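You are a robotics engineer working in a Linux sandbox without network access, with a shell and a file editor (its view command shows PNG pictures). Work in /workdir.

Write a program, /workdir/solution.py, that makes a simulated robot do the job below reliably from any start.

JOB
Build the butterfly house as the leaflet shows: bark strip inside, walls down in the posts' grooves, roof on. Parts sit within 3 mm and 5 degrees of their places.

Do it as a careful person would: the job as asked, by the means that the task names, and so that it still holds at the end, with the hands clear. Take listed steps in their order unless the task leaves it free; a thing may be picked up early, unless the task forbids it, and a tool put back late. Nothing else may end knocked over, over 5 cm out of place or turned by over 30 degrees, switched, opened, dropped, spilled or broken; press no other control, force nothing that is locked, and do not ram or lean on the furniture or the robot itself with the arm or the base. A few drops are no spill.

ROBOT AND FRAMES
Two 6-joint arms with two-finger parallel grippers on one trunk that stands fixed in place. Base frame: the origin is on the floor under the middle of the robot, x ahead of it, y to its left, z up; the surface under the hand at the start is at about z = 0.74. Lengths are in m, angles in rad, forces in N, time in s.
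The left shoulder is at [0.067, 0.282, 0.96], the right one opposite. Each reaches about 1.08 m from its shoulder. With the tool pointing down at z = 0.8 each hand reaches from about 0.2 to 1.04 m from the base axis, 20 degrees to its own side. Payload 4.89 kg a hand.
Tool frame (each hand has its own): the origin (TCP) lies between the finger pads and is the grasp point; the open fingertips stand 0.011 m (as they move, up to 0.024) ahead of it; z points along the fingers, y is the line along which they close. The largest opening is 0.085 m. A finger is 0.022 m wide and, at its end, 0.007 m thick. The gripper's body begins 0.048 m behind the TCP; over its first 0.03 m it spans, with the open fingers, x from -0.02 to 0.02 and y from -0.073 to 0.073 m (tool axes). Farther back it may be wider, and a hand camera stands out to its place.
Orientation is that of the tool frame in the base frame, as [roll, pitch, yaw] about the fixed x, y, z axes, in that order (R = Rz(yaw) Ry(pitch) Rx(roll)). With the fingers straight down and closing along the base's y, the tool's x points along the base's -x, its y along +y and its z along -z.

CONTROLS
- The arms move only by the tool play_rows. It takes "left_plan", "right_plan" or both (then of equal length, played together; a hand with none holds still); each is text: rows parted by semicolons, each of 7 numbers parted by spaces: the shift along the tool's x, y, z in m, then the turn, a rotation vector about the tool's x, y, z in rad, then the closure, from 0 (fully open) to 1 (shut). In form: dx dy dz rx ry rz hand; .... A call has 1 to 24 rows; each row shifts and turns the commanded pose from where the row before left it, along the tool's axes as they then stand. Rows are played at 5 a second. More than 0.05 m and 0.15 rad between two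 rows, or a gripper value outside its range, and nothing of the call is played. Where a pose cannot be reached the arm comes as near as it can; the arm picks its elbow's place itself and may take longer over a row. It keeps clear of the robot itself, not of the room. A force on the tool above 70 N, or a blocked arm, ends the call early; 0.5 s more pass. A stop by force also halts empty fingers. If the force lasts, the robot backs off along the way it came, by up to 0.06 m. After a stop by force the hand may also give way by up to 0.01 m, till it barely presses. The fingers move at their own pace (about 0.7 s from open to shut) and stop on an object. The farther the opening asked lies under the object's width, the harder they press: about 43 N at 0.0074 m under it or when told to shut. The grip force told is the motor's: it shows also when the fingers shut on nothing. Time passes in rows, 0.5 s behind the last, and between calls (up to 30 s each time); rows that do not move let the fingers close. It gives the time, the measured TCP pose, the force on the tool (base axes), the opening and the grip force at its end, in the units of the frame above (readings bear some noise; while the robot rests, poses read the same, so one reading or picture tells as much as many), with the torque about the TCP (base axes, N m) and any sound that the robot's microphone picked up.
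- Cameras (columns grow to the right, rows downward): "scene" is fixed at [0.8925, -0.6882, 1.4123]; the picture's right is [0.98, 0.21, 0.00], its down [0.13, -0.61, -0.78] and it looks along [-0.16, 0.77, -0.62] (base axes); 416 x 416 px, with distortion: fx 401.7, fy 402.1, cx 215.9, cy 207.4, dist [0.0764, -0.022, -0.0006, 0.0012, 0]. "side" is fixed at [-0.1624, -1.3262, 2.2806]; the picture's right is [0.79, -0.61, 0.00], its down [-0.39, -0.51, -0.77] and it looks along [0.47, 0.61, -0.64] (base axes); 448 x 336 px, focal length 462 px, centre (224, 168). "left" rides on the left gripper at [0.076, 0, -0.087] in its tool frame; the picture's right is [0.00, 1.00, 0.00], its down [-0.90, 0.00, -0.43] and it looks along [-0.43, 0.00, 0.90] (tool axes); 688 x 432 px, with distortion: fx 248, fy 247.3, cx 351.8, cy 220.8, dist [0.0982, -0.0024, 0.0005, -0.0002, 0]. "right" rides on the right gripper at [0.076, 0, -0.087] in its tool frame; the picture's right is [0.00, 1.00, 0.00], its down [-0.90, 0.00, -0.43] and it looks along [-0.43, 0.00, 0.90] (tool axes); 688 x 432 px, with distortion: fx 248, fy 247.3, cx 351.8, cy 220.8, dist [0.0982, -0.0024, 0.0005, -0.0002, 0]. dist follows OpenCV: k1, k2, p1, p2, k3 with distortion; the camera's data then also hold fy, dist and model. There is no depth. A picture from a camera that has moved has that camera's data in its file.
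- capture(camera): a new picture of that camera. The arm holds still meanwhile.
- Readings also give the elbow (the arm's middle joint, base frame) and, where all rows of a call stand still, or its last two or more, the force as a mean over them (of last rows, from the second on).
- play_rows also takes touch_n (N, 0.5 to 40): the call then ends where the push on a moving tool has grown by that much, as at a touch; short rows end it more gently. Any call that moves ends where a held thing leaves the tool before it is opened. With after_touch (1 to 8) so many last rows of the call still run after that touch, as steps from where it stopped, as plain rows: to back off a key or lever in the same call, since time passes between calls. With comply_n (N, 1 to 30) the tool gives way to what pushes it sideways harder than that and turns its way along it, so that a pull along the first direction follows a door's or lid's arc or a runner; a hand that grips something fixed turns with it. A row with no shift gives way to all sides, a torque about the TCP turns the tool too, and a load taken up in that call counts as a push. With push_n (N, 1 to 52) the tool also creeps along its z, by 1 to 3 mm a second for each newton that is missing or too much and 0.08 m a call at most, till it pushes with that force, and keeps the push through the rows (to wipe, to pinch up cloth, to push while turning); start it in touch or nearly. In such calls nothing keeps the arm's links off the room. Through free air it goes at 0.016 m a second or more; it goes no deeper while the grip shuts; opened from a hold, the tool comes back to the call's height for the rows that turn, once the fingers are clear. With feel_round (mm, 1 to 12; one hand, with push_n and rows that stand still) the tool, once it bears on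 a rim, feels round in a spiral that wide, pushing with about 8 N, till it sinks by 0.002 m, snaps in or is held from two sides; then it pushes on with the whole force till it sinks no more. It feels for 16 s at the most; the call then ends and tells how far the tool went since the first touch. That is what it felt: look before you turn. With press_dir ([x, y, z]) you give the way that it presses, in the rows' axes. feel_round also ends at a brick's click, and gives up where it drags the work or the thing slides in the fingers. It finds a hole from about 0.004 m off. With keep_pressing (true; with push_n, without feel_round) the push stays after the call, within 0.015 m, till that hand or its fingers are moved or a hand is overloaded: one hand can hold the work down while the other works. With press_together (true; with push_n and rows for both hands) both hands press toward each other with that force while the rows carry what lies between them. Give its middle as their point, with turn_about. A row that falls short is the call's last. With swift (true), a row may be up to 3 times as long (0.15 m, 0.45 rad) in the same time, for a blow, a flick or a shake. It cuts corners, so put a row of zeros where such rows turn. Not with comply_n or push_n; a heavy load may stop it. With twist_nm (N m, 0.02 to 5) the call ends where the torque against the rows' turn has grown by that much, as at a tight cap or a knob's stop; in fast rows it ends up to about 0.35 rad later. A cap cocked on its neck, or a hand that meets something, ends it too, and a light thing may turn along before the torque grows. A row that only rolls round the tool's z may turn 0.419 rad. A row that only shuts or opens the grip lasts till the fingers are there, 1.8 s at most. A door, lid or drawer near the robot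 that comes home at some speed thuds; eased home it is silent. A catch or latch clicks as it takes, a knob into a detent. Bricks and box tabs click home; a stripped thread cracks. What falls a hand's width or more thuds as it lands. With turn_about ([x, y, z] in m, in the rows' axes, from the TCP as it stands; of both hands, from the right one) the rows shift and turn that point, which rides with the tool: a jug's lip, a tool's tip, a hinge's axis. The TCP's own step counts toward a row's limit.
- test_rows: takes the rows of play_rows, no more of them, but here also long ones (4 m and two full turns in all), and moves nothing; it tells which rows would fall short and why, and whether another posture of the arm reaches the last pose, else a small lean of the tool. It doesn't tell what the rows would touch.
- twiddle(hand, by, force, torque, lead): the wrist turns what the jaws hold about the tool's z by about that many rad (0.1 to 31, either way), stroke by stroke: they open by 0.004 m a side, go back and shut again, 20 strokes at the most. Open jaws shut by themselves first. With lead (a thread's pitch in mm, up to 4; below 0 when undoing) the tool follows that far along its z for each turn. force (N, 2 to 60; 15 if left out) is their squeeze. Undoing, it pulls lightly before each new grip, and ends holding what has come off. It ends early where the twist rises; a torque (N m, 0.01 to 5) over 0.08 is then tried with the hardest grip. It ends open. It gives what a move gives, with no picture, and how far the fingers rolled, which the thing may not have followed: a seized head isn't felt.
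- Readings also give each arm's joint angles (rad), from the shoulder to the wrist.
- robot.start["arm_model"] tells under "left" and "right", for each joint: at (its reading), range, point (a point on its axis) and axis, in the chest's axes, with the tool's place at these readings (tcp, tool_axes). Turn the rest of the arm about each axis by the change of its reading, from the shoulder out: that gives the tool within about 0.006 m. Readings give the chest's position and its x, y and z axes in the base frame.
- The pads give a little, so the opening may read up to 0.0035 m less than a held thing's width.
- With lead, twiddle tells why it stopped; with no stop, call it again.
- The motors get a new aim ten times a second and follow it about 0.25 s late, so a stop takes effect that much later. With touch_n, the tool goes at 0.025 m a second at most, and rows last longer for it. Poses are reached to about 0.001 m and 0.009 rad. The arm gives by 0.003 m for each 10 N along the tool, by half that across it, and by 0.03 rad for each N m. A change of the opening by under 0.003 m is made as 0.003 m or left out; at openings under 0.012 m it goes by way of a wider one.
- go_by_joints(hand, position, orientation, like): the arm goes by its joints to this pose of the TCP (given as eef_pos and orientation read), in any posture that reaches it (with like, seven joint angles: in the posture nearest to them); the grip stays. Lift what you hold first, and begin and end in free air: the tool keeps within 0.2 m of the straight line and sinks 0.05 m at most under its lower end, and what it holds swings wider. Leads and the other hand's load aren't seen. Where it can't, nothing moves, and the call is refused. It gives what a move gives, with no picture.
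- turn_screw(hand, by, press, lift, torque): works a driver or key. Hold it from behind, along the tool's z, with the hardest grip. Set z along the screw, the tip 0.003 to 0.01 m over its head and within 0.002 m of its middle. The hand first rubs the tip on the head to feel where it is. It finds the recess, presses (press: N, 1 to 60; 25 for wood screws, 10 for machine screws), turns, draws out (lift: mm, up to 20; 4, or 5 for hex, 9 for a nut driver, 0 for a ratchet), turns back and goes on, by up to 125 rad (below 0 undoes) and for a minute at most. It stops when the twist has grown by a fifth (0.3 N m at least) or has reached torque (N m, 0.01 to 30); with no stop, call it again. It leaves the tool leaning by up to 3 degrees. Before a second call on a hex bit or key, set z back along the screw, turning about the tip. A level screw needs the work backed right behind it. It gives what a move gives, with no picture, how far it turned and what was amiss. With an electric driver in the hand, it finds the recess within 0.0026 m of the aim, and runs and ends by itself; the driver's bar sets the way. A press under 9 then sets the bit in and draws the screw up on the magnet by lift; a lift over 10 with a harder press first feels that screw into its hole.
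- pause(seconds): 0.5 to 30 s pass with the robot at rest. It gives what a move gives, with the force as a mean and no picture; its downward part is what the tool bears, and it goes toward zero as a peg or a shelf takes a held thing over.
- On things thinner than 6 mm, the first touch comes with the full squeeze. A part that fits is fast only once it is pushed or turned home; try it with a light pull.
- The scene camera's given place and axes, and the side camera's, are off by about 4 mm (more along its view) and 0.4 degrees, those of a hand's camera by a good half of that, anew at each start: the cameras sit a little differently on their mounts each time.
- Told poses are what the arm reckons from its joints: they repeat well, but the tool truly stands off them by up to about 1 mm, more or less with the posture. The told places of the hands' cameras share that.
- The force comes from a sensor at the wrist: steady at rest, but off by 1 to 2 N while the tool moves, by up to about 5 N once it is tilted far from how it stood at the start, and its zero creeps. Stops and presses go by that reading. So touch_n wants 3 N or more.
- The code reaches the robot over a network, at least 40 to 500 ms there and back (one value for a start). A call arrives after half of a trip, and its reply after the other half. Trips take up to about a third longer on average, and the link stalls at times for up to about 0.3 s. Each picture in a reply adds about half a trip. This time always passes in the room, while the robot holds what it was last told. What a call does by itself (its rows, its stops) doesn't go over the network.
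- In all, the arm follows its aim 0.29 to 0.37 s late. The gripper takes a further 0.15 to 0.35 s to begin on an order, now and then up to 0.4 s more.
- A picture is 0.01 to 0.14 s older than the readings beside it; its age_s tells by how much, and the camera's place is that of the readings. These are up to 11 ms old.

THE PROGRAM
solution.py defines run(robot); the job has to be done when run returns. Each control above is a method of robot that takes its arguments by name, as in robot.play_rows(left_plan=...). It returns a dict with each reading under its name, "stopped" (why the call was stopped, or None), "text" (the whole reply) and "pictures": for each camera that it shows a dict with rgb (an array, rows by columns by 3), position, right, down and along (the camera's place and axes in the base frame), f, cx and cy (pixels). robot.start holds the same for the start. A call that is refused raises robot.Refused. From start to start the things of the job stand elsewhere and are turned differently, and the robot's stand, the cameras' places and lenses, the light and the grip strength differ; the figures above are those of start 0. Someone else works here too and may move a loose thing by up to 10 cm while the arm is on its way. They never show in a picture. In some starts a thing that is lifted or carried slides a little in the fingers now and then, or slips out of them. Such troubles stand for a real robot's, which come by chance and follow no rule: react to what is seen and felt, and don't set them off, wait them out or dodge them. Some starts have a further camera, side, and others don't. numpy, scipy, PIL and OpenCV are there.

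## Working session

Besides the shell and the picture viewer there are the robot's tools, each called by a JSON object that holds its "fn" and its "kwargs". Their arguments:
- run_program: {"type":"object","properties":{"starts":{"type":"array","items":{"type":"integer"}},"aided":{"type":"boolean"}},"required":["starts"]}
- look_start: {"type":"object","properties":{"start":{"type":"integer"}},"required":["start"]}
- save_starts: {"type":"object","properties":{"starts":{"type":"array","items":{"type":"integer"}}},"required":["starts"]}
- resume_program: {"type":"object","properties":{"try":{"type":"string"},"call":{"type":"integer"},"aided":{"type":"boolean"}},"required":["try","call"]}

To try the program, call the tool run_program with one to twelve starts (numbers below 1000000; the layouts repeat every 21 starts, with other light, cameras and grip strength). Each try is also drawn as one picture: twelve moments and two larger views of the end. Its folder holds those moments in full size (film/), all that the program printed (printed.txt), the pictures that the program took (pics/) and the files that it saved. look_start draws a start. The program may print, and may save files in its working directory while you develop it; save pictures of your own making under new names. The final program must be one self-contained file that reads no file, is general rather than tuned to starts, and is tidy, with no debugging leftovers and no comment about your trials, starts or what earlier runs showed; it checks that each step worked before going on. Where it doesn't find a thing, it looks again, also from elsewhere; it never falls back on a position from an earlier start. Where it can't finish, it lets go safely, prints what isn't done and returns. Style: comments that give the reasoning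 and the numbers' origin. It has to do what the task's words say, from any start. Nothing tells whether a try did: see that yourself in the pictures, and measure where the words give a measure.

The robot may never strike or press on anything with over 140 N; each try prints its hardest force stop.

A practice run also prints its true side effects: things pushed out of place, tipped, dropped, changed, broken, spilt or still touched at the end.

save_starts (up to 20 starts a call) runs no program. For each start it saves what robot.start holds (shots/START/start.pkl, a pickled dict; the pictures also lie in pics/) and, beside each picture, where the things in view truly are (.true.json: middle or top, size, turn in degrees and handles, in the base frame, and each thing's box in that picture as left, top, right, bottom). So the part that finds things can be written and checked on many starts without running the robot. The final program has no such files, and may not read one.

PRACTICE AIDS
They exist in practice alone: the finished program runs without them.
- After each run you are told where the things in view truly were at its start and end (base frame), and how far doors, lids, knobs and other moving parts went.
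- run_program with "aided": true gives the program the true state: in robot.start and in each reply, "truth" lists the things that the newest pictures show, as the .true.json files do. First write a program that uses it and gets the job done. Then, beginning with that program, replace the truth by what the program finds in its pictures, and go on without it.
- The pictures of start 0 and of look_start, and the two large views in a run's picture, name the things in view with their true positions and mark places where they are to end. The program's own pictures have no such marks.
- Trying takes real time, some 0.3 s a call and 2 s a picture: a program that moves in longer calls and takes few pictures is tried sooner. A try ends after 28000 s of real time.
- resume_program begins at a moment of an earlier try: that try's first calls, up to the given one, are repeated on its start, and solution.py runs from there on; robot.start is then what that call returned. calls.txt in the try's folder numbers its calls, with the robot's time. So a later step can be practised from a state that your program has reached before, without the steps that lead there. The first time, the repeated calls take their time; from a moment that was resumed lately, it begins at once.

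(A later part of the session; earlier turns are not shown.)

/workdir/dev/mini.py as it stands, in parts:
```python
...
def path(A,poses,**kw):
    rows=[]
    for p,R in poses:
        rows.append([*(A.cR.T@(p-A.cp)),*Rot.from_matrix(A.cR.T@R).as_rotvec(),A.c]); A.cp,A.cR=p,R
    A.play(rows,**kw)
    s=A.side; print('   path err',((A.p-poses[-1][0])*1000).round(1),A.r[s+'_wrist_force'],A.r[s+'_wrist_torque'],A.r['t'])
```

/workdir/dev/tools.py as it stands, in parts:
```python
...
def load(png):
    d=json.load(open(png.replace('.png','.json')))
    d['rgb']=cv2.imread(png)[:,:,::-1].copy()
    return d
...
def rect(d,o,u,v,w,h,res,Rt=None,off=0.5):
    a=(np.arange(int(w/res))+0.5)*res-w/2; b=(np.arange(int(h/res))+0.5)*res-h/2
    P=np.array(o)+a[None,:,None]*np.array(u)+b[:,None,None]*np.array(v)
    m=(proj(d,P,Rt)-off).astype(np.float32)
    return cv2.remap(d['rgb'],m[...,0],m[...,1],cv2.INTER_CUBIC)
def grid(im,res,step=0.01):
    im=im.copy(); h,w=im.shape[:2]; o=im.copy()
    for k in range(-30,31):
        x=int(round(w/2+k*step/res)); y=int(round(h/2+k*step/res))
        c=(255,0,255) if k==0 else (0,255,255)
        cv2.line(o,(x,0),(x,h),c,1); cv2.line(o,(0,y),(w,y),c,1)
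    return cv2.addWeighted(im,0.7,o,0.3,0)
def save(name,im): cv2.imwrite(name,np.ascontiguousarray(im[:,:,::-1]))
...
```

View /workdir/tmp/a.png

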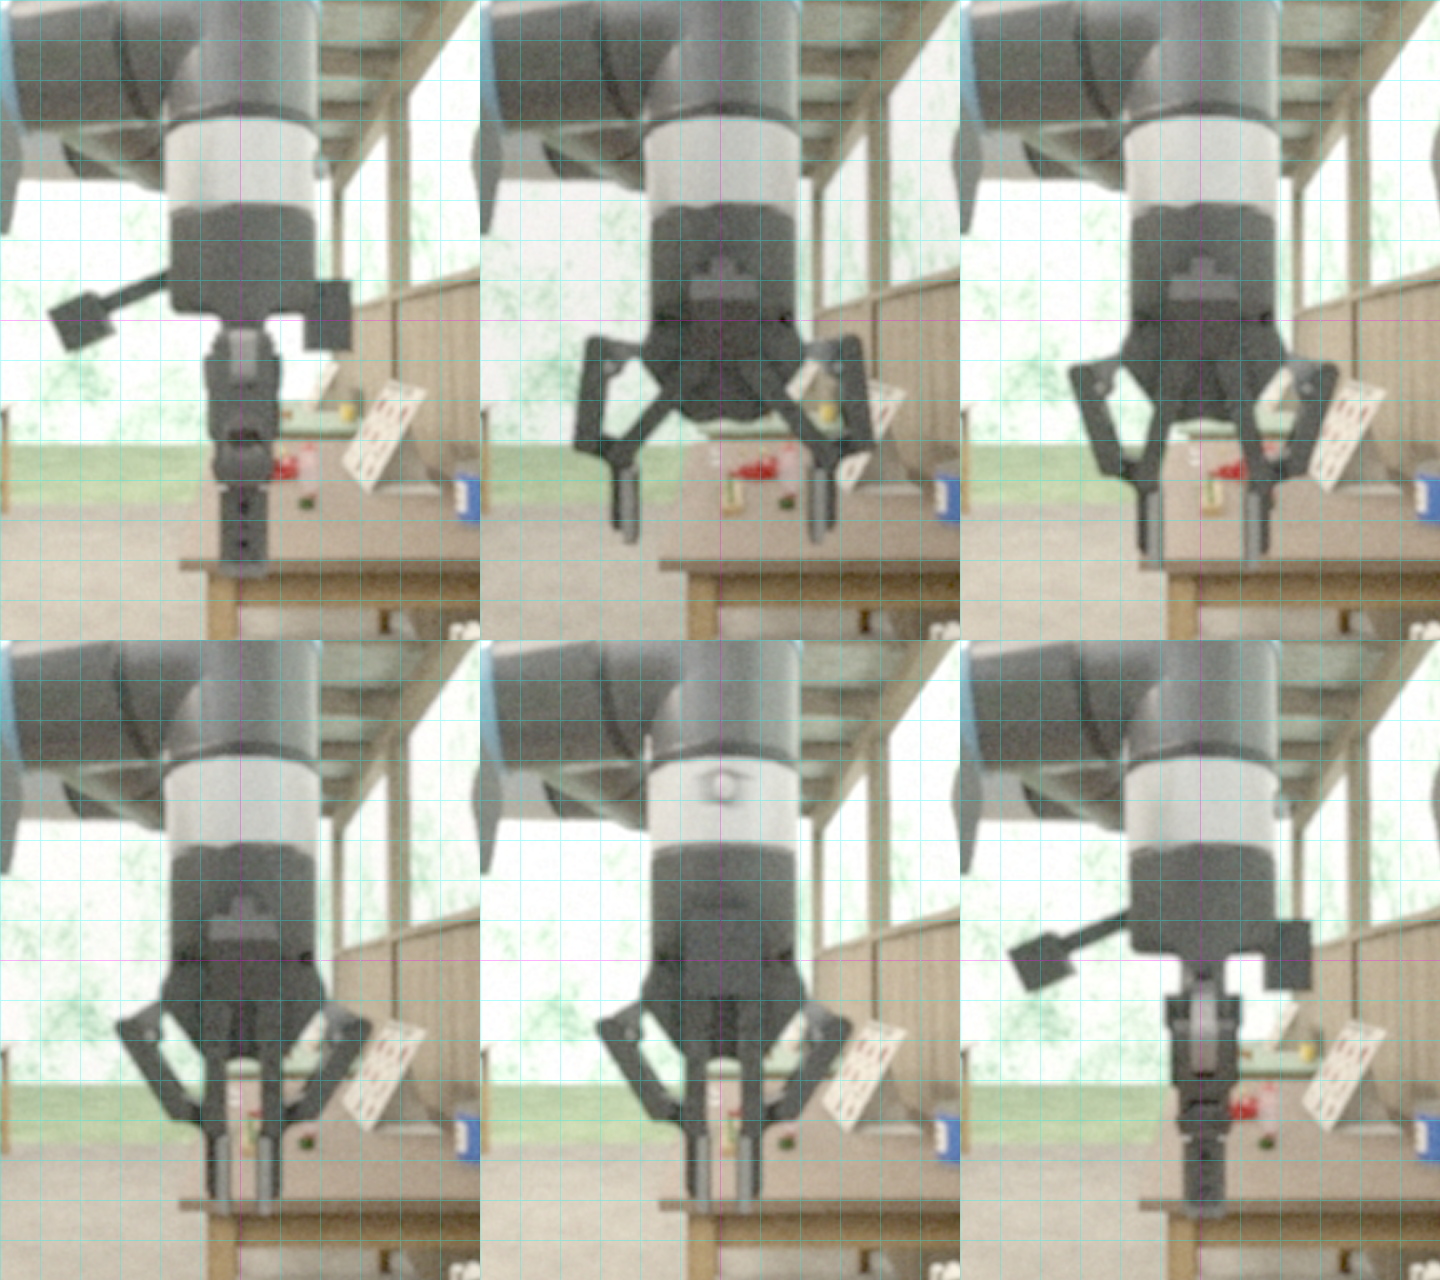

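```bash
cd /workdir; ls; ls runs; ls runs/012_start8/pics; cat dev/mini.py; cat dev/tools.py
```

```text
dev
pics
runs
shots
solution.py
start0
tmp
003_start8
004_start8
005_start8
006_start8
007_start8
008_start8
009_start8
010_start3
011_start8
012_start8
043_left.json
043_left.png
047_left.json
047_left.png
049_left.json
049_left.png
051_left.json
051_left.png
055_left.json
055_left.png
057_left.json
057_left.png
060_left.json
060_left.png
064_left.json
064_left.png
066_left.json
066_left.png
068_left.json
068_left.png
072_left.json
072_left.png
075_left.json
075_left.png
077_left.json
077_left.png
081_left.json
081_left.png
083_left.json
083_left.png
085_left.json
085_left.png
089_left.json
089_left.png
091_left.json
091_left.png
100_left.json
100_left.png
102_left.json
102_left.png
105_left.json
105_left.png
107_left.json
107_left.png
115_right.json
115_right.png
117_right.json
117_right.png
import numpy as np, cv2, pickle, time
from scipy.spatial.transform import Rotation as Rot
UP=np.array([0,0,1.])
def Rz(yaw):
    c, s = np.cos(yaw), np.sin(yaw)
    return np.array([[c,-s,0],[s,c,0],[0,0,1]])
def down(yaw): return Rz(yaw) @ np.diag([-1.,1,-1])
def tilted(az, tilt, flip=False):
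    R = down(np.radians(az)) @ Rot.from_rotvec([0,-np.radians(tilt),0]).as_matrix()
    if flip: R = R@np.diag([-1.,-1,1])
    return R
LOG=[]
class Arm:
    def __init__(s, robot, side):
        s.robot, s.side = robot, side
        s.r = robot.start; s.c = 0.0 if s.r[side+'_grasp_force']<3 else 1.0
        s.cp,s.cR=s.p,s.R
    @property
    def p(s): return np.array(s.r[s.side+'_eef_pos'])
    @property
    def R(s): return Rot.from_euler('xyz', s.r[s.side+'_orientation']).as_matrix()
    def play(s, rows, **kw):
        for i in range(0,len(rows),24):
            txt = '; '.join(' '.join('%.6f'%v for v in r) for r in rows[i:i+24])
            s.r = s.robot.play_rows(**{s.side+'_plan':txt}, **kw)
            if s.r['stopped'] or 'push_n' in kw:
                s.cp,s.cR=s.p,s.R
                print('   >>',[l for l in s.r['text'].split('\n') if not l.startswith(('left_','right_','chest','t:','left j','right j'))]); break
        return s.r
    def go(s, p, R=None, step=0.045, tag='', **kw):
        p=np.array(p,float); R = s.cR if R is None else R
        rv = Rot.from_matrix(s.cR.T@R).as_rotvec()
        n = int(max(1, np.ceil(np.linalg.norm(p-s.cp)/step), np.ceil(np.linalg.norm(rv)/0.14)))
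        rows=[[*((s.cR@Rot.from_rotvec(rv*i/n).as_matrix()).T@(p-s.cp)/n),*(rv/n),s.c] for i in range(n)]
        s.cp,s.cR=p,R
        s.play(rows+[[0]*6+[s.c]]*(0 if kw else 1), **kw)
        print(tag or 'go',p.round(4),'err',((s.p-p)*1000).round(1), np.degrees(Rot.from_matrix(s.R@R.T).as_rotvec()).round(2), 'F',s.r[s.side+'_wrist_force'],'M',s.r[s.side+'_wrist_torque'], 'w',s.r[s.side+'_opening'],'t', s.r['t'])
    def grip(s, w):
        s.c = float(np.clip(1-w/0.085,0,1))
        s.play([[0,0,0,0,0,0,s.c]]*2)
        print('grip',w,s.r[s.side+'_opening'],s.r[s.side+'_grasp_force'],s.r[s.side+'_wrist_force'])
    def shot(s,names=()):
        r = s.robot.capture(camera=s.side)
        LOG.append((s.side,{k:v for k,v in s.r.items() if k!='pictures'},r))
        for t in r.get('truth',[]):
            if any(n in t['name'] for n in names): print('   T',t['name'],t['centre'],t['yaw'],t.get('tilt'),t['foot_top_z'])
        return r
def cam_pose(eye, target, hint):
    a = np.array(target,float)-eye; a/=np.linalg.norm(a)
    d = np.array(hint,float); d-=a*(a@d); d/=np.linalg.norm(d)
    r = np.cross(d,a)
    C = np.column_stack([r,d,a])
    Ct = np.column_stack([[0,1,0],[-0.9023,0,-0.4311],[-0.4311,0,0.9023]])
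    R = C@Ct.T
    return np.array(eye)-R@[0.076,0,-0.087], R
def path(A,poses,**kw):
    rows=[]
    for p,R in poses:
        rows.append([*(A.cR.T@(p-A.cp)),*Rot.from_matrix(A.cR.T@R).as_rotvec(),A.c]); A.cp,A.cR=p,R
    A.play(rows,**kw)
    s=A.side; print('   path err',((A.p-poses[-1][0])*1000).round(1),A.r[s+'_wrist_force'],A.r[s+'_wrist_torque'],A.r['t'])
import numpy as np, cv2, json, glob, pickle
from scipy.spatial.transform import Rotation as Rot
def load(png):
    d=json.load(open(png.replace('.png','.json')))
    d['rgb']=cv2.imread(png)[:,:,::-1].copy()
    return d
def camRt(d):
    C=np.column_stack([d['right'],d['down'],d['along']]); u,_,vt=np.linalg.svd(C)
    return u@vt, np.array(d['position'],float)
def proj(d,P,Rt=None):
    C,t=Rt or camRt(d)
    q=(np.asarray(P)-t)@C
    x=q[...,0]/q[...,2]; y=q[...,1]/q[...,2]
    k1,k2,p1,p2,k3=d.get('dist',[0]*5)
    r2=x*x+y*y; g=1+r2*(k1+r2*(k2+r2*k3))
    xd=x*g+2*p1*x*y+p2*(r2+2*x*x); yd=y*g+p1*(r2+2*y*y)+2*p2*x*y
    return np.stack([d['f']*xd+d['cx'],d.get('fy',d['f'])*yd+d['cy']],-1)
def rect(d,o,u,v,w,h,res,Rt=None,off=0.5):
    a=(np.arange(int(w/res))+0.5)*res-w/2; b=(np.arange(int(h/res))+0.5)*res-h/2
    P=np.array(o)+a[None,:,None]*np.array(u)+b[:,None,None]*np.array(v)
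    m=(proj(d,P,Rt)-off).astype(np.float32)
    return cv2.remap(d['rgb'],m[...,0],m[...,1],cv2.INTER_CUBIC)
def grid(im,res,step=0.01):
    im=im.copy(); h,w=im.shape[:2]; o=im.copy()
    for k in range(-30,31):
        x=int(round(w/2+k*step/res)); y=int(round(h/2+k*step/res))
        c=(255,0,255) if k==0 else (0,255,255)
        cv2.line(o,(x,0),(x,h),c,1); cv2.line(o,(0,y),(w,y),c,1)
    return cv2.addWeighted(im,0.7,o,0.3,0)
def save(name,im): cv2.imwrite(name,np.ascontiguousarray(im[:,:,::-1]))
def ax(deg):
    y=np.radians(deg); return np.array([np.cos(y),np.sin(y),0]),np.array([-np.sin(y),np.cos(y),0])
```

```bash
cd /workdir; python -c "
import cv2,numpy as np
a=cv2.imread('runs/012_start8/pics/115_right.png');b=cv2.imread('runs/012_start8/pics/117_right.png')
cv2.imwrite('tmp/a.png',np.vstack([cv2.resize(a,None,fx=1.6,fy=1.6,interpolation=cv2.INTER_CUBIC),cv2.resize(b,None,fx=1.6,fy=1.6,interpolation=cv2.INTER_CUBIC)]))
"; tail -20 runs/012_start8/printed.txt
```

```text
   T cedar floor board [0.757, -0.039, 0.75] 76.0 0 [0.74, 0.76]
[{'name': 'grooved post', 'centre': [0.703, -0.073, 0.827], 'size': [0.024, 0.024, 0.135], 'yaw': -14.0, 'tilt': 1, 'foot_top_z': [0.759, 0.894]}]
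go [ 0.7014 -0.0735  0.9005] err [0.1 0.5 0.3] [-0.24  0.39 -0.  ] F [1.7, -0.8, 1.2] M [0.12, 0.32, 0.07] w 0.024 t 90.5
go [ 0.7015 -0.073   0.8788] err [0.2 0.2 1.8] [-0.15  0.13 -0.03] F [2.3, -1.2, 6.5] M [0.38, 0.44, 0.14] w 0.024 t 92.3
grip 0.04 0.04 0.1 [2.9, -1.6, 3.0]
go [ 0.6775 -0.0665  0.9219] err [-0.2  0.5  0.3] [-0.65  0.38 -0.  ] F [2.6, -2.2, 2.4] M [0.33, 0.48, 0.13] w 0.04 t 95.4
go [0.7  0.1  0.98] err [ 0.4  0.7 -0.9] [-0.26  0.26  0.12] F [0.9, -1.0, 0.7] M [0.13, 0.13, -0.01] w 0.04 t 97.3
go [0.738 0.299 0.919] err [-0.2  0.6 -2.1] [-0.24  0.31  0.01] F [0.7, 0.2, 1.0] M [-0.02, 0.1, 0.0] w 0.04 t 99.4
go [0.738 0.299 0.819] err [-1.2  0.2 -2.2] [-0.22  0.37  0.01] F [0.6, -0.7, 0.8] M [0.11, 0.07, 0.01] w 0.04 t 101.3
grip 0 0.0237 43.1 [1.0, -0.4, 1.2]
go [0.738 0.299 0.919] err [ 0.3  0.4 -1.9] [-0.24  0.31  0.01] F [0.8, 0.4, -1.7] M [-0.06, 0.13, -0.02] w 0.0237 t 105.2
   T red roof [0.739, 0.299, 0.879] -107.0 0 [0.84, 0.917]
go [0.7  0.2  1.15] err [ 2.2  2.  -1.9] [-0.22  0.37  0.01] F [1.4, 0.6, -0.5] M [-0.07, 0.2, -0.01] w 0.0237 t 107.7
go [ 0.66 -0.3   1.1 ] err [ 0.   0.1 -0.3] [0. 0. 0.] F [-0.2, 0.3, -0.3] M [-0.04, -0.02, -0.02] w 0.0851 t 109.4
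go [ 0.7    -0.1287  1.1061] err [-0.2  0.3  0.1] [ 0.11  0.04 -0.1 ] F [-1.5, 0.2, -1.3] M [0.21, -0.08, -0.25] w 0.0851 t 113.2
go [ 0.7    -0.0287  1.1061] err [-0.3 -0.1  0.1] [ 0.05  0.04 -0.1 ] F [-1.5, 0.0, -1.3] M [0.22, -0.09, -0.25] w 0.0851 t 114.9
go [0.7  0.1  1.15] err [ 2.4  2.  -1.1] [-0.09  0.34  0.09] F [1.6, 0.9, -0.9] M [-0.13, 0.24, -0.01] w 0.0237 t 116.6
   T red roof [0.704, 0.102, 1.111] -90.0 0 [1.072, 1.149]
go [0.7  0.1  1.15] err [ 2.9  2.4 -0.6] [-0.19  0.46  0.32] F [4.0, -3.3, -1.1] M [0.45, 0.44, -0.41] w 0.0237 t 120.5
   T red roof [0.703, 0.072, 1.126] -179.0 50 [1.045, 1.206]
```

View /workdir/tmp/a.png

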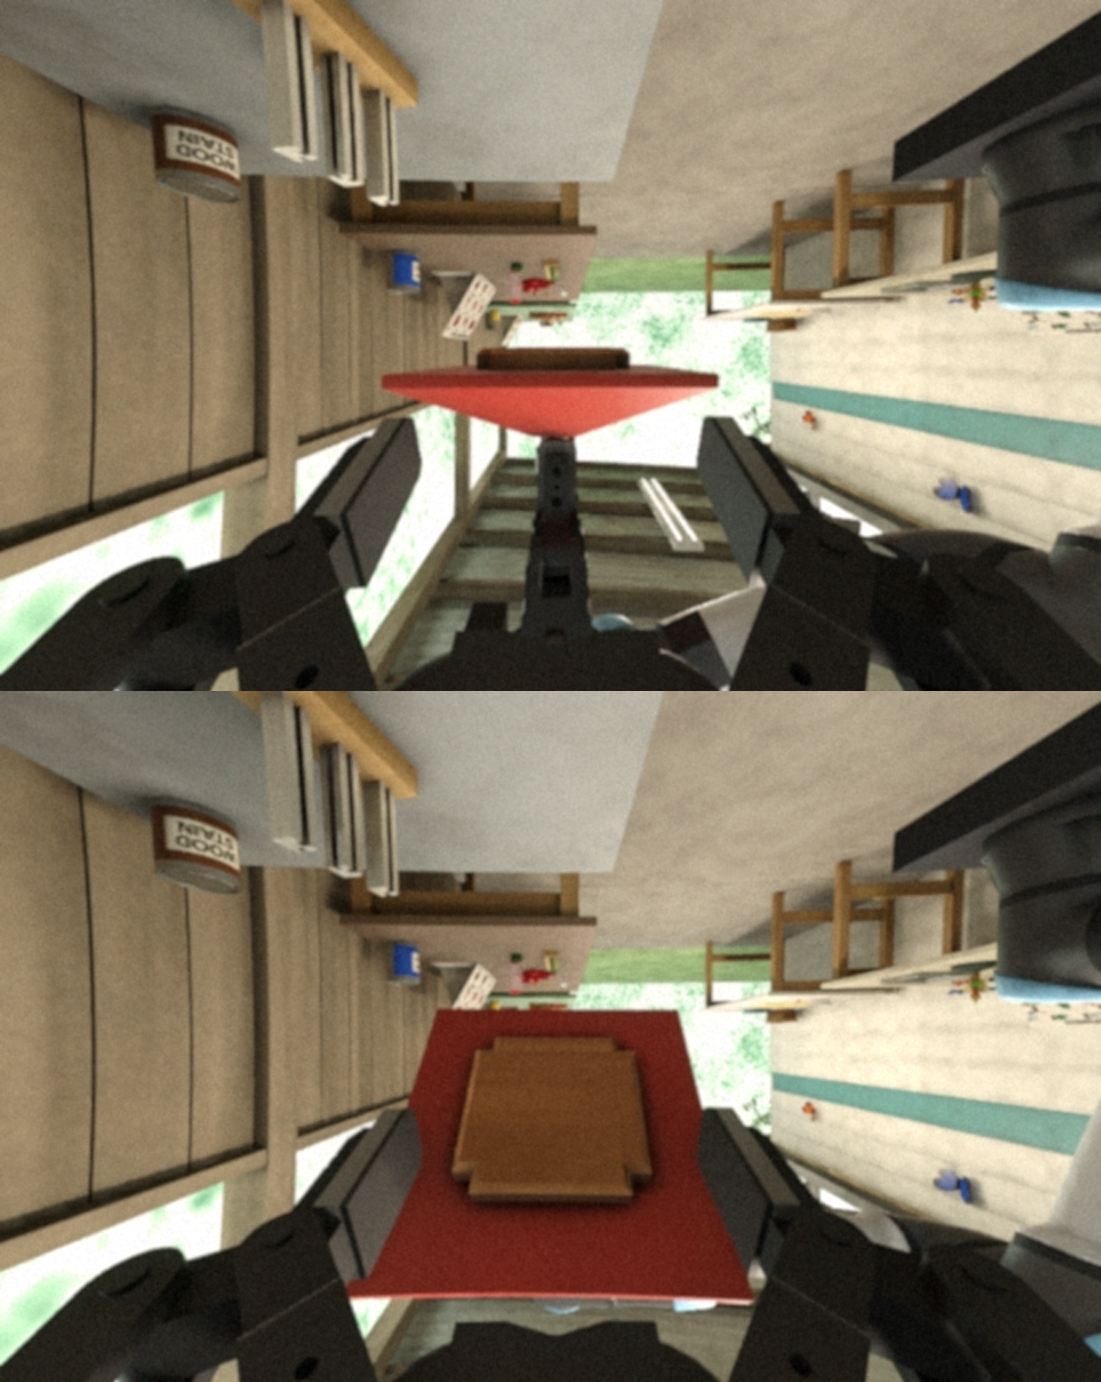

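```bash
cd /workdir; cat > tmp/t.py <<'E'
import sys; sys.path.insert(0,'dev')
from tools import *
d=load('runs/012_start8/pics/117_right.png')
c=np.array([0.703,0.072,1.126]); 
a=np.array([0,-np.sin(np.radians(50)),-np.cos(np.radians(50))])
u=np.array([1.,0,0]); v=np.cross(a,u)
ims=[grid(rect(d,c+a*k,u,v,0.16,0.16,0.00025),0.00025) for k in (0.0385,0.0285)]
d2=load('runs/012_start8/pics/115_right.png')
im2=[grid(rect(d2,np.array([0.704,0.102-k,1.082]),u,np.array([0,0,-1.]),0.16,0.06,0.00025),0.00025,0.005) for k in (0.041,0.072)]
save('tmp/a.png',np.vstack([np.hstack(ims),np.hstack(im2)]))
E
python tmp/t.py
```

```text
(no output)
```

View /workdir/tmp/a.png

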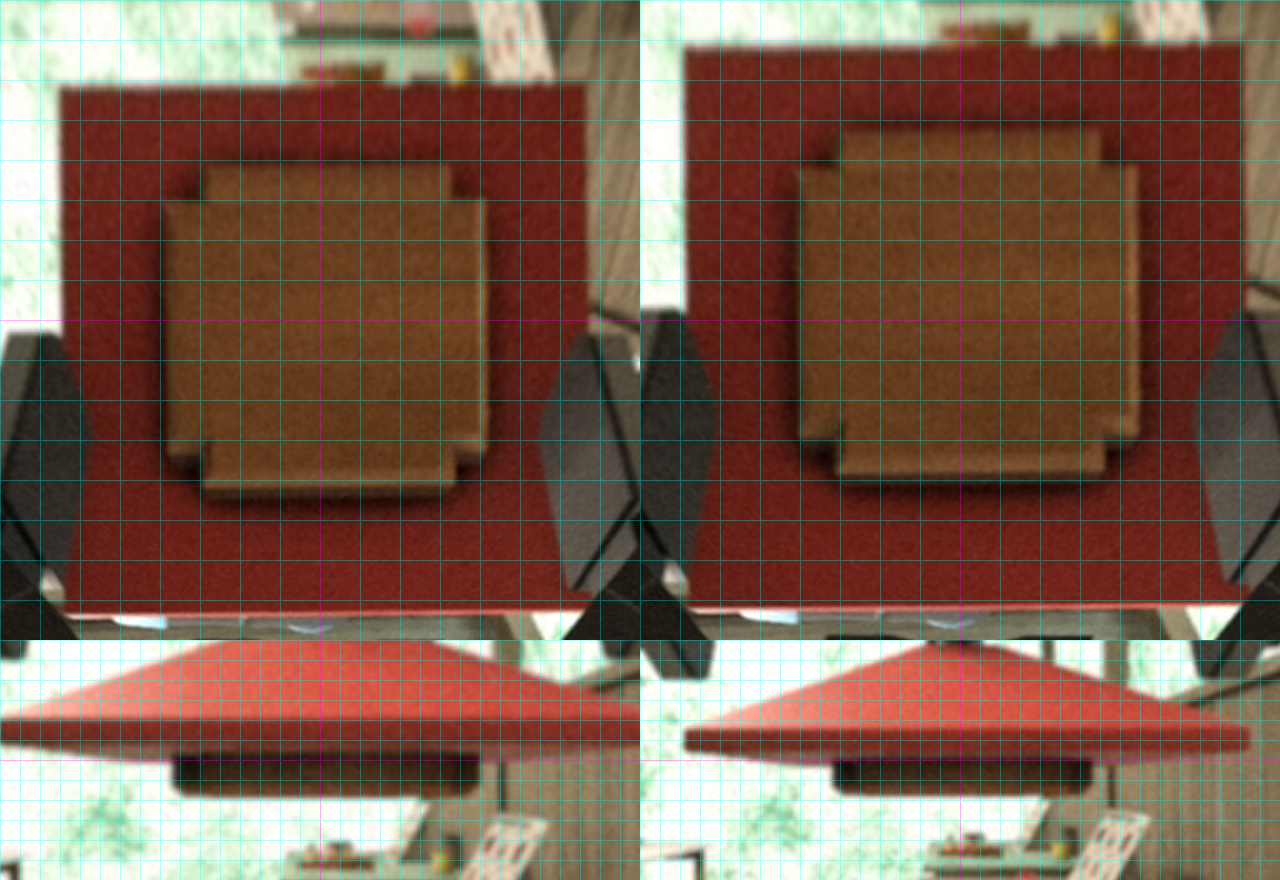

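```bash
cd /workdir; cat > dev/layouts.py <<'E'
import json,glob,pickle,numpy as np
def truth(s):
    T={}
    for f in sorted(glob.glob(f'shots/{s}/pics/*.true.json')):
        d=json.load(open(f))
        L=d if isinstance(d,list) else d.get('things',d)
        for t in L:
            T[(t['name'],tuple(t['centre']))]=t
    return list(T.values())
if __name__=='__main__':
    print(truth(0)[0])
    for s in range(21):
        T=truth(s); o=[]
        for t in sorted(T,key=lambda t:t['name']):
            n=t['name']
            if any(k in n for k in('floor','bark','roof','holder','rack','leaflet','stand','block')) : o.append('%s %.2f %.2f %d'%(n[:9],t['centre'][0],t['centre'][1],t['yaw']))
        print(s,len(T),' | '.join(o))
    print(sorted(set((t['name'],tuple(t['size'])) for s in range(21) for t in truth(s))))
E
python dev/layouts.py; python -c "
import pickle,numpy as np
s=pickle.load(open('shots/0/start.pkl','rb'))
print([k for k in s])
for side in ('left','right'):
    m=s['arm_model'][side]
    for k,v in m.items():
        if isinstance(v,list) and isinstance(v[0],dict):
            for j in v: print(j)
        else: print(k,v)
for i in range(21):
    s=pickle.load(open(f'shots/{i}/start.pkl','rb')); print(i,s['chest position'],s['chest axes'][0],s['left_eef_pos'],s['right_eef_pos'],list(s['pictures']))
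"
```

```text
{'name': 'cedar floor board', 'centre': [0.692, -0.128, 0.75], 'size': [0.15, 0.15, 0.02], 'yaw': -171.0, 'tilt': 0, 'foot_top_z': [0.74, 0.76], 'box': [186, 202, 233, 238]}
0 13 bark stri 0.97 0.34 119 | cedar flo 0.69 -0.13 -171 | post hold 0.89 0.24 -100 | red roof 0.71 0.23 126 | wall hold 0.89 -0.20 -102
1 12 bark stri 0.71 -0.15 106 | cedar flo 0.84 -0.13 87 | red roof 0.74 0.10 -82 | wall hold 0.77 -0.46 -75
2 12 bark stri 0.93 0.03 95 | cedar flo 0.79 -0.11 83 | post hold 0.93 0.27 -76 | red roof 0.73 0.21 102
3 12 bark stri 0.92 0.04 -134 | cedar flo 0.72 0.00 -5 | post hold 0.90 0.24 -87 | red roof 0.74 0.20 14
4 12 bark stri 1.02 0.09 141 | cedar flo 0.73 -0.01 -119 | red roof 0.73 0.30 12 | wall hold 0.87 -0.28 -100
5 12 bark stri 1.03 0.34 122 | cedar flo 0.80 0.04 -162 | red roof 0.75 0.30 69 | wall hold 0.83 -0.24 -93
6 13 bark stri 0.99 0.07 33 | cedar flo 0.87 -0.09 87 | post hold 0.90 0.18 -85 | red roof 0.74 0.13 29 | wall hold 0.87 -0.31 -93
7 13 bark stri 0.87 -0.21 141 | cedar flo 0.73 -0.10 -155 | post hold 0.92 0.11 -95 | red roof 0.74 0.17 -116 | wall hold 0.87 -0.40 -67
8 13 bark stri 0.84 0.14 -143 | cedar flo 0.77 -0.03 77 | leaflet 1.10 -0.17 -84 | red roof 0.74 0.30 -107 | wall hold 0.75 -0.30 -85
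9 12 bark stri 0.67 0.01 35 | cedar flo 0.81 -0.06 84 | post hold 0.92 0.23 -94 | red roof 0.76 0.15 -93
10 13 bark stri 0.73 -0.03 -164 | cedar flo 0.89 -0.12 -176 | post hold 0.90 0.15 -95 | red roof 0.74 0.20 -175 | wall hold 0.82 -0.35 -76
11 13 bark stri 1.00 0.00 -46 | cedar flo 0.90 -0.13 78 | post hold 0.91 0.14 -94 | red roof 0.72 0.13 -163 | wall hold 0.81 -0.38 -82
12 12 bark stri 1.02 0.20 10 | cedar flo 0.86 -0.05 -56 | red roof 0.74 0.23 -40 | wall hold 0.79 -0.32 -98
13 12 bark stri 0.86 0.52 -23 | cedar flo 0.75 0.06 129 | red roof 0.71 0.30 -86 | wall hold 0.88 -0.26 -118
14 13 bark stri 0.68 0.08 84 | cedar flo 0.87 0.02 -13 | post hold 0.95 0.29 -81 | red roof 0.78 0.35 -93 | wall hold 0.85 -0.24 -100
15 12 bark stri 0.88 0.01 -178 | cedar flo 0.76 -0.07 3 | red roof 0.72 0.18 121 | wall hold 0.89 -0.32 -57
16 12 bark stri 0.99 0.17 14 | cedar flo 0.82 -0.05 156 | red roof 0.74 0.21 -153 | wall hold 0.88 -0.36 -59
17 12 bark stri 0.76 0.18 -155 | cedar flo 0.81 -0.00 66 | red roof 0.78 0.35 -49 | wall hold 0.80 -0.35 -89
18 12 bark stri 0.69 0.03 155 | cedar flo 0.75 -0.18 -176 | post hold 0.88 0.15 -100 | red roof 0.71 0.13 178
19 13 bark stri 0.68 0.11 18 | cedar flo 0.71 -0.01 -84 | post hold 0.94 0.20 -105 | red roof 0.76 0.27 -178 | wall hold 0.77 -0.28 -67
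20 12 bark stri 0.82 0.35 68 | cedar flo 0.88 -0.09 86 | red roof 0.73 0.09 -75 | wall hold 0.86 -0.35 -61
[('bark strip', (0.04, 0.012, 0.105)), ('blue wall panel', (0.079, 0.006, 0.119)), ('cedar floor board', (0.15, 0.15, 0.02)), ('green wall panel', (0.079, 0.006, 0.119)), ('grooved post', (0.024, 0.024, 0.135)), ('leaflet', (0.42, 0.193, 0.265)), ('post holder', (0.28, 0.07, 0.03)), ('red roof', (0.144, 0.144, 0.077)), ('wall holder', (0.23, 0.15, 0.03)), ('yellow wall panel', (0.079, 0.006, 0.119))]
['stopped', 'text', 't', 'left_eef_pos', 'left_orientation', 'left_wrist_force', 'left_wrist_torque', 'left_opening', 'left_grasp_force', 'left_joint angles', 'left_elbow', 'right_eef_pos', 'right_orientation', 'right_wrist_force', 'right_wrist_torque', 'right_opening', 'right_grasp_force', 'right_joint angles', 'right_elbow', 'chest position', 'chest axes', 'pictures', 'arm_model']
at [-0.05393, 0.41958, 0.0, 1.43204, 1.85145, 1.5708, -0.05463]
range [[-2.96706, 2.96706], [-1.65806, 1.95477], [0.0, 0.0], [0.03491, 2.86234], [-1.15192, 4.76475], [-2.96706, 2.96706], [-3.05433, 3.05433]]
point [[0.06, 0.42, 0.0], [0.0674, 0.2822, 0.0], [0.0674, 0.2822, 0.0], [0.2333, 0.4223, 0.3881], [0.6094, 0.4426, 0.2795], [0.6162, 0.3158, 0.2795], [0.7161, 0.3212, 0.1795]]
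axis [[0.0, 0.0, -1.0], [-0.0538, 0.9985, 0.0], [0.0, 0.0, 0.0], [-0.0538, 0.9985, 0.0], [0.0538, -0.9985, 0.0], [0.9986, 0.0538, -0.0002], [0.0002, 0.0, 1.0]]
slides [False, False, False, False, False, False, False]
tcp [0.716, 0.3212, 0.0374]
tool_axes [[-1.0, 0.0007, 0.0002], [0.0007, 1.0, 0.0], [-0.0002, 0.0, -1.0]]
at [-0.05672, 0.31608, 0.0, 1.42471, 1.74062, 1.57097, -0.05637]
range [[-2.96706, 2.96706], [-1.65806, 1.95477], [0.0, 0.0], [0.03491, 2.86234], [-1.15192, 4.76475], [-2.96706, 2.96706], [-3.05433, 3.05433]]
point [[0.06, -0.42, 0.0], [0.0678, -0.2822, 0.0], [0.0678, -0.2822, 0.0], [0.1923, -0.4205, 0.4039], [0.5781, -0.4424, 0.3376], [0.5853, -0.3156, 0.3376], [0.6851, -0.3213, 0.2376]]
axis [[0.0, 0.0, 1.0], [0.0567, 0.9984, 0.0], [0.0, 0.0, 0.0], [0.0567, 0.9984, 0.0], [-0.0567, -0.9984, 0.0], [-0.9984, 0.0567, 0.0002], [-0.0002, -0.0001, -1.0]]
slides [False, False, False, False, False, False, False]
tcp [0.6851, -0.3213, 0.0956]
tool_axes [[-1.0, 0.0004, 0.0002], [0.0004, 1.0, -0.0001], [-0.0002, -0.0001, -1.0]]
0 [-0.0, 0.0, 0.9601] [1.0, -0.0004, 0.0] [0.7161, 0.3208, 0.9975] [0.6851, -0.3217, 1.0558] ['scene', 'right', 'left', 'side']
1 [0.0, 0.0001, 0.9597] [1.0, 0.0, 0.0] [0.542, 0.1443, 1.0348] [0.5468, -0.3667, 1.0115] ['scene', 'right', 'left', 'side']
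2 [-0.0001, -0.0002, 0.9599] [1.0, -0.0004, 0.0] [0.6348, 0.3077, 1.0099] [0.4927, -0.2674, 1.0957] ['scene', 'right', 'left', 'side']
3 [-0.0, -0.0, 0.9601] [1.0, -0.0004, 0.0] [0.7159, 0.3268, 1.0149] [0.4188, -0.6032, 1.0184] ['scene', 'right', 'left', 'side']
4 [-0.0001, 0.0, 0.9601] [1.0, -0.0004, 0.0] [0.5442, 0.2955, 1.0348] [0.643, -0.2938, 1.085] ['scene', 'right', 'left', 'side']
5 [-0.0001, -0.0001, 0.9599] [1.0, -0.0004, 0.0] [0.3667, 0.6564, 1.0357] [0.5441, -0.1338, 1.0721] ['scene', 'right', 'left', 'side']
6 [-0.0001, -0.0002, 0.9598] [1.0, -0.0004, 0.0] [0.682, 0.1969, 1.0167] [0.672, -0.3498, 0.9989] ['scene', 'right', 'left', 'side']
7 [0.0001, 0.0001, 0.96] [1.0, 0.0, 0.0] [0.586, 0.17, 1.0206] [0.6308, -0.4158, 1.0345] ['scene', 'right', 'left', 'side']
8 [0.0, -0.0, 0.96] [1.0, -0.0004, 0.0] [0.5817, 0.3156, 1.0869] [0.6941, -0.2486, 1.0178] ['scene', 'right', 'left', 'side']
9 [-0.0001, -0.0, 0.9601] [1.0, -0.0004, 0.0] [0.7193, 0.3665, 1.0152] [0.3992, -0.6161, 1.0204] ['scene', 'right', 'left', 'side']
10 [0.0001, -0.0, 0.96] [1.0, -0.0004, 0.0] [0.6696, 0.2779, 1.0465] [0.603, -0.2855, 1.0559] ['scene', 'right', 'left', 'side']
11 [0.0, -0.0002, 0.9599] [1.0, -0.0004, 0.0] [0.6833, 0.2109, 1.0266] [0.595, -0.2708, 1.0261] ['scene', 'right', 'left', 'side']
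12 [0.0001, -0.0002, 0.9599] [1.0, -0.0004, 0.0] [0.5569, 0.2444, 1.068] [0.7103, -0.2985, 1.0012] ['scene', 'right', 'left', 'side']
13 [-0.0, -0.0001, 0.9601] [1.0, -0.0004, 0.0] [0.5927, 0.3605, 1.0317] [0.6036, -0.2463, 1.0494] ['scene', 'right', 'left', 'side']
14 [-0.0002, -0.0002, 0.96] [1.0, -0.0004, 0.0] [0.6724, 0.3993, 1.0278] [0.6147, -0.133, 1.0591] ['scene', 'right', 'left', 'side']
15 [0.0002, -0.0001, 0.96] [1.0, -0.0004, 0.0] [0.5308, 0.1798, 1.0436] [0.547, -0.2598, 1.0386] ['scene', 'right', 'left', 'side']
16 [0.0, 0.0001, 0.96] [1.0, -0.0004, 0.0] [0.5182, 0.2145, 1.012] [0.5733, -0.2721, 1.0465] ['scene', 'right', 'left', 'side']
17 [0.0002, -0.0001, 0.96] [1.0, -0.0004, 0.0] [0.5914, 0.3024, 1.029] [0.6316, -0.2563, 1.0603] ['scene', 'right', 'left', 'side']
18 [-0.0001, 0.0001, 0.96] [1.0, 0.0, 0.0] [0.5232, 0.202, 0.9881] [0.5596, -0.3143, 1.0344] ['scene', 'right', 'left', 'side']
19 [0.0002, 0.0, 0.96] [1.0, -0.0004, 0.0] [0.6877, 0.2839, 1.0596] [0.5664, -0.2618, 0.9914] ['scene', 'right', 'left', 'side']
20 [0.0001, -0.0, 0.9601] [1.0, -0.0004, 0.0] [0.4106, 0.6003, 1.0093] [0.6196, -0.3058, 1.0389] ['scene', 'right', 'left', 'side']
```

```bash
cd /workdir; python -c "
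import cv2,numpy as np
ims=[cv2.imread(f'shots/{i}/pics/000_scene.png') for i in range(21)]
print([im.shape for im in ims][:4])
ims=[cv2.resize(im,(300,300),interpolation=cv2.INTER_AREA) for im in ims]
ims=ims[:20]
cv2.imwrite('tmp/a.png',np.vstack([np.hstack(ims[i*5:i*5+5]) for i in range(4)]))
"
```

```text
[(416, 416, 3), (416, 416, 3), (416, 416, 3), (416, 416, 3)]
```

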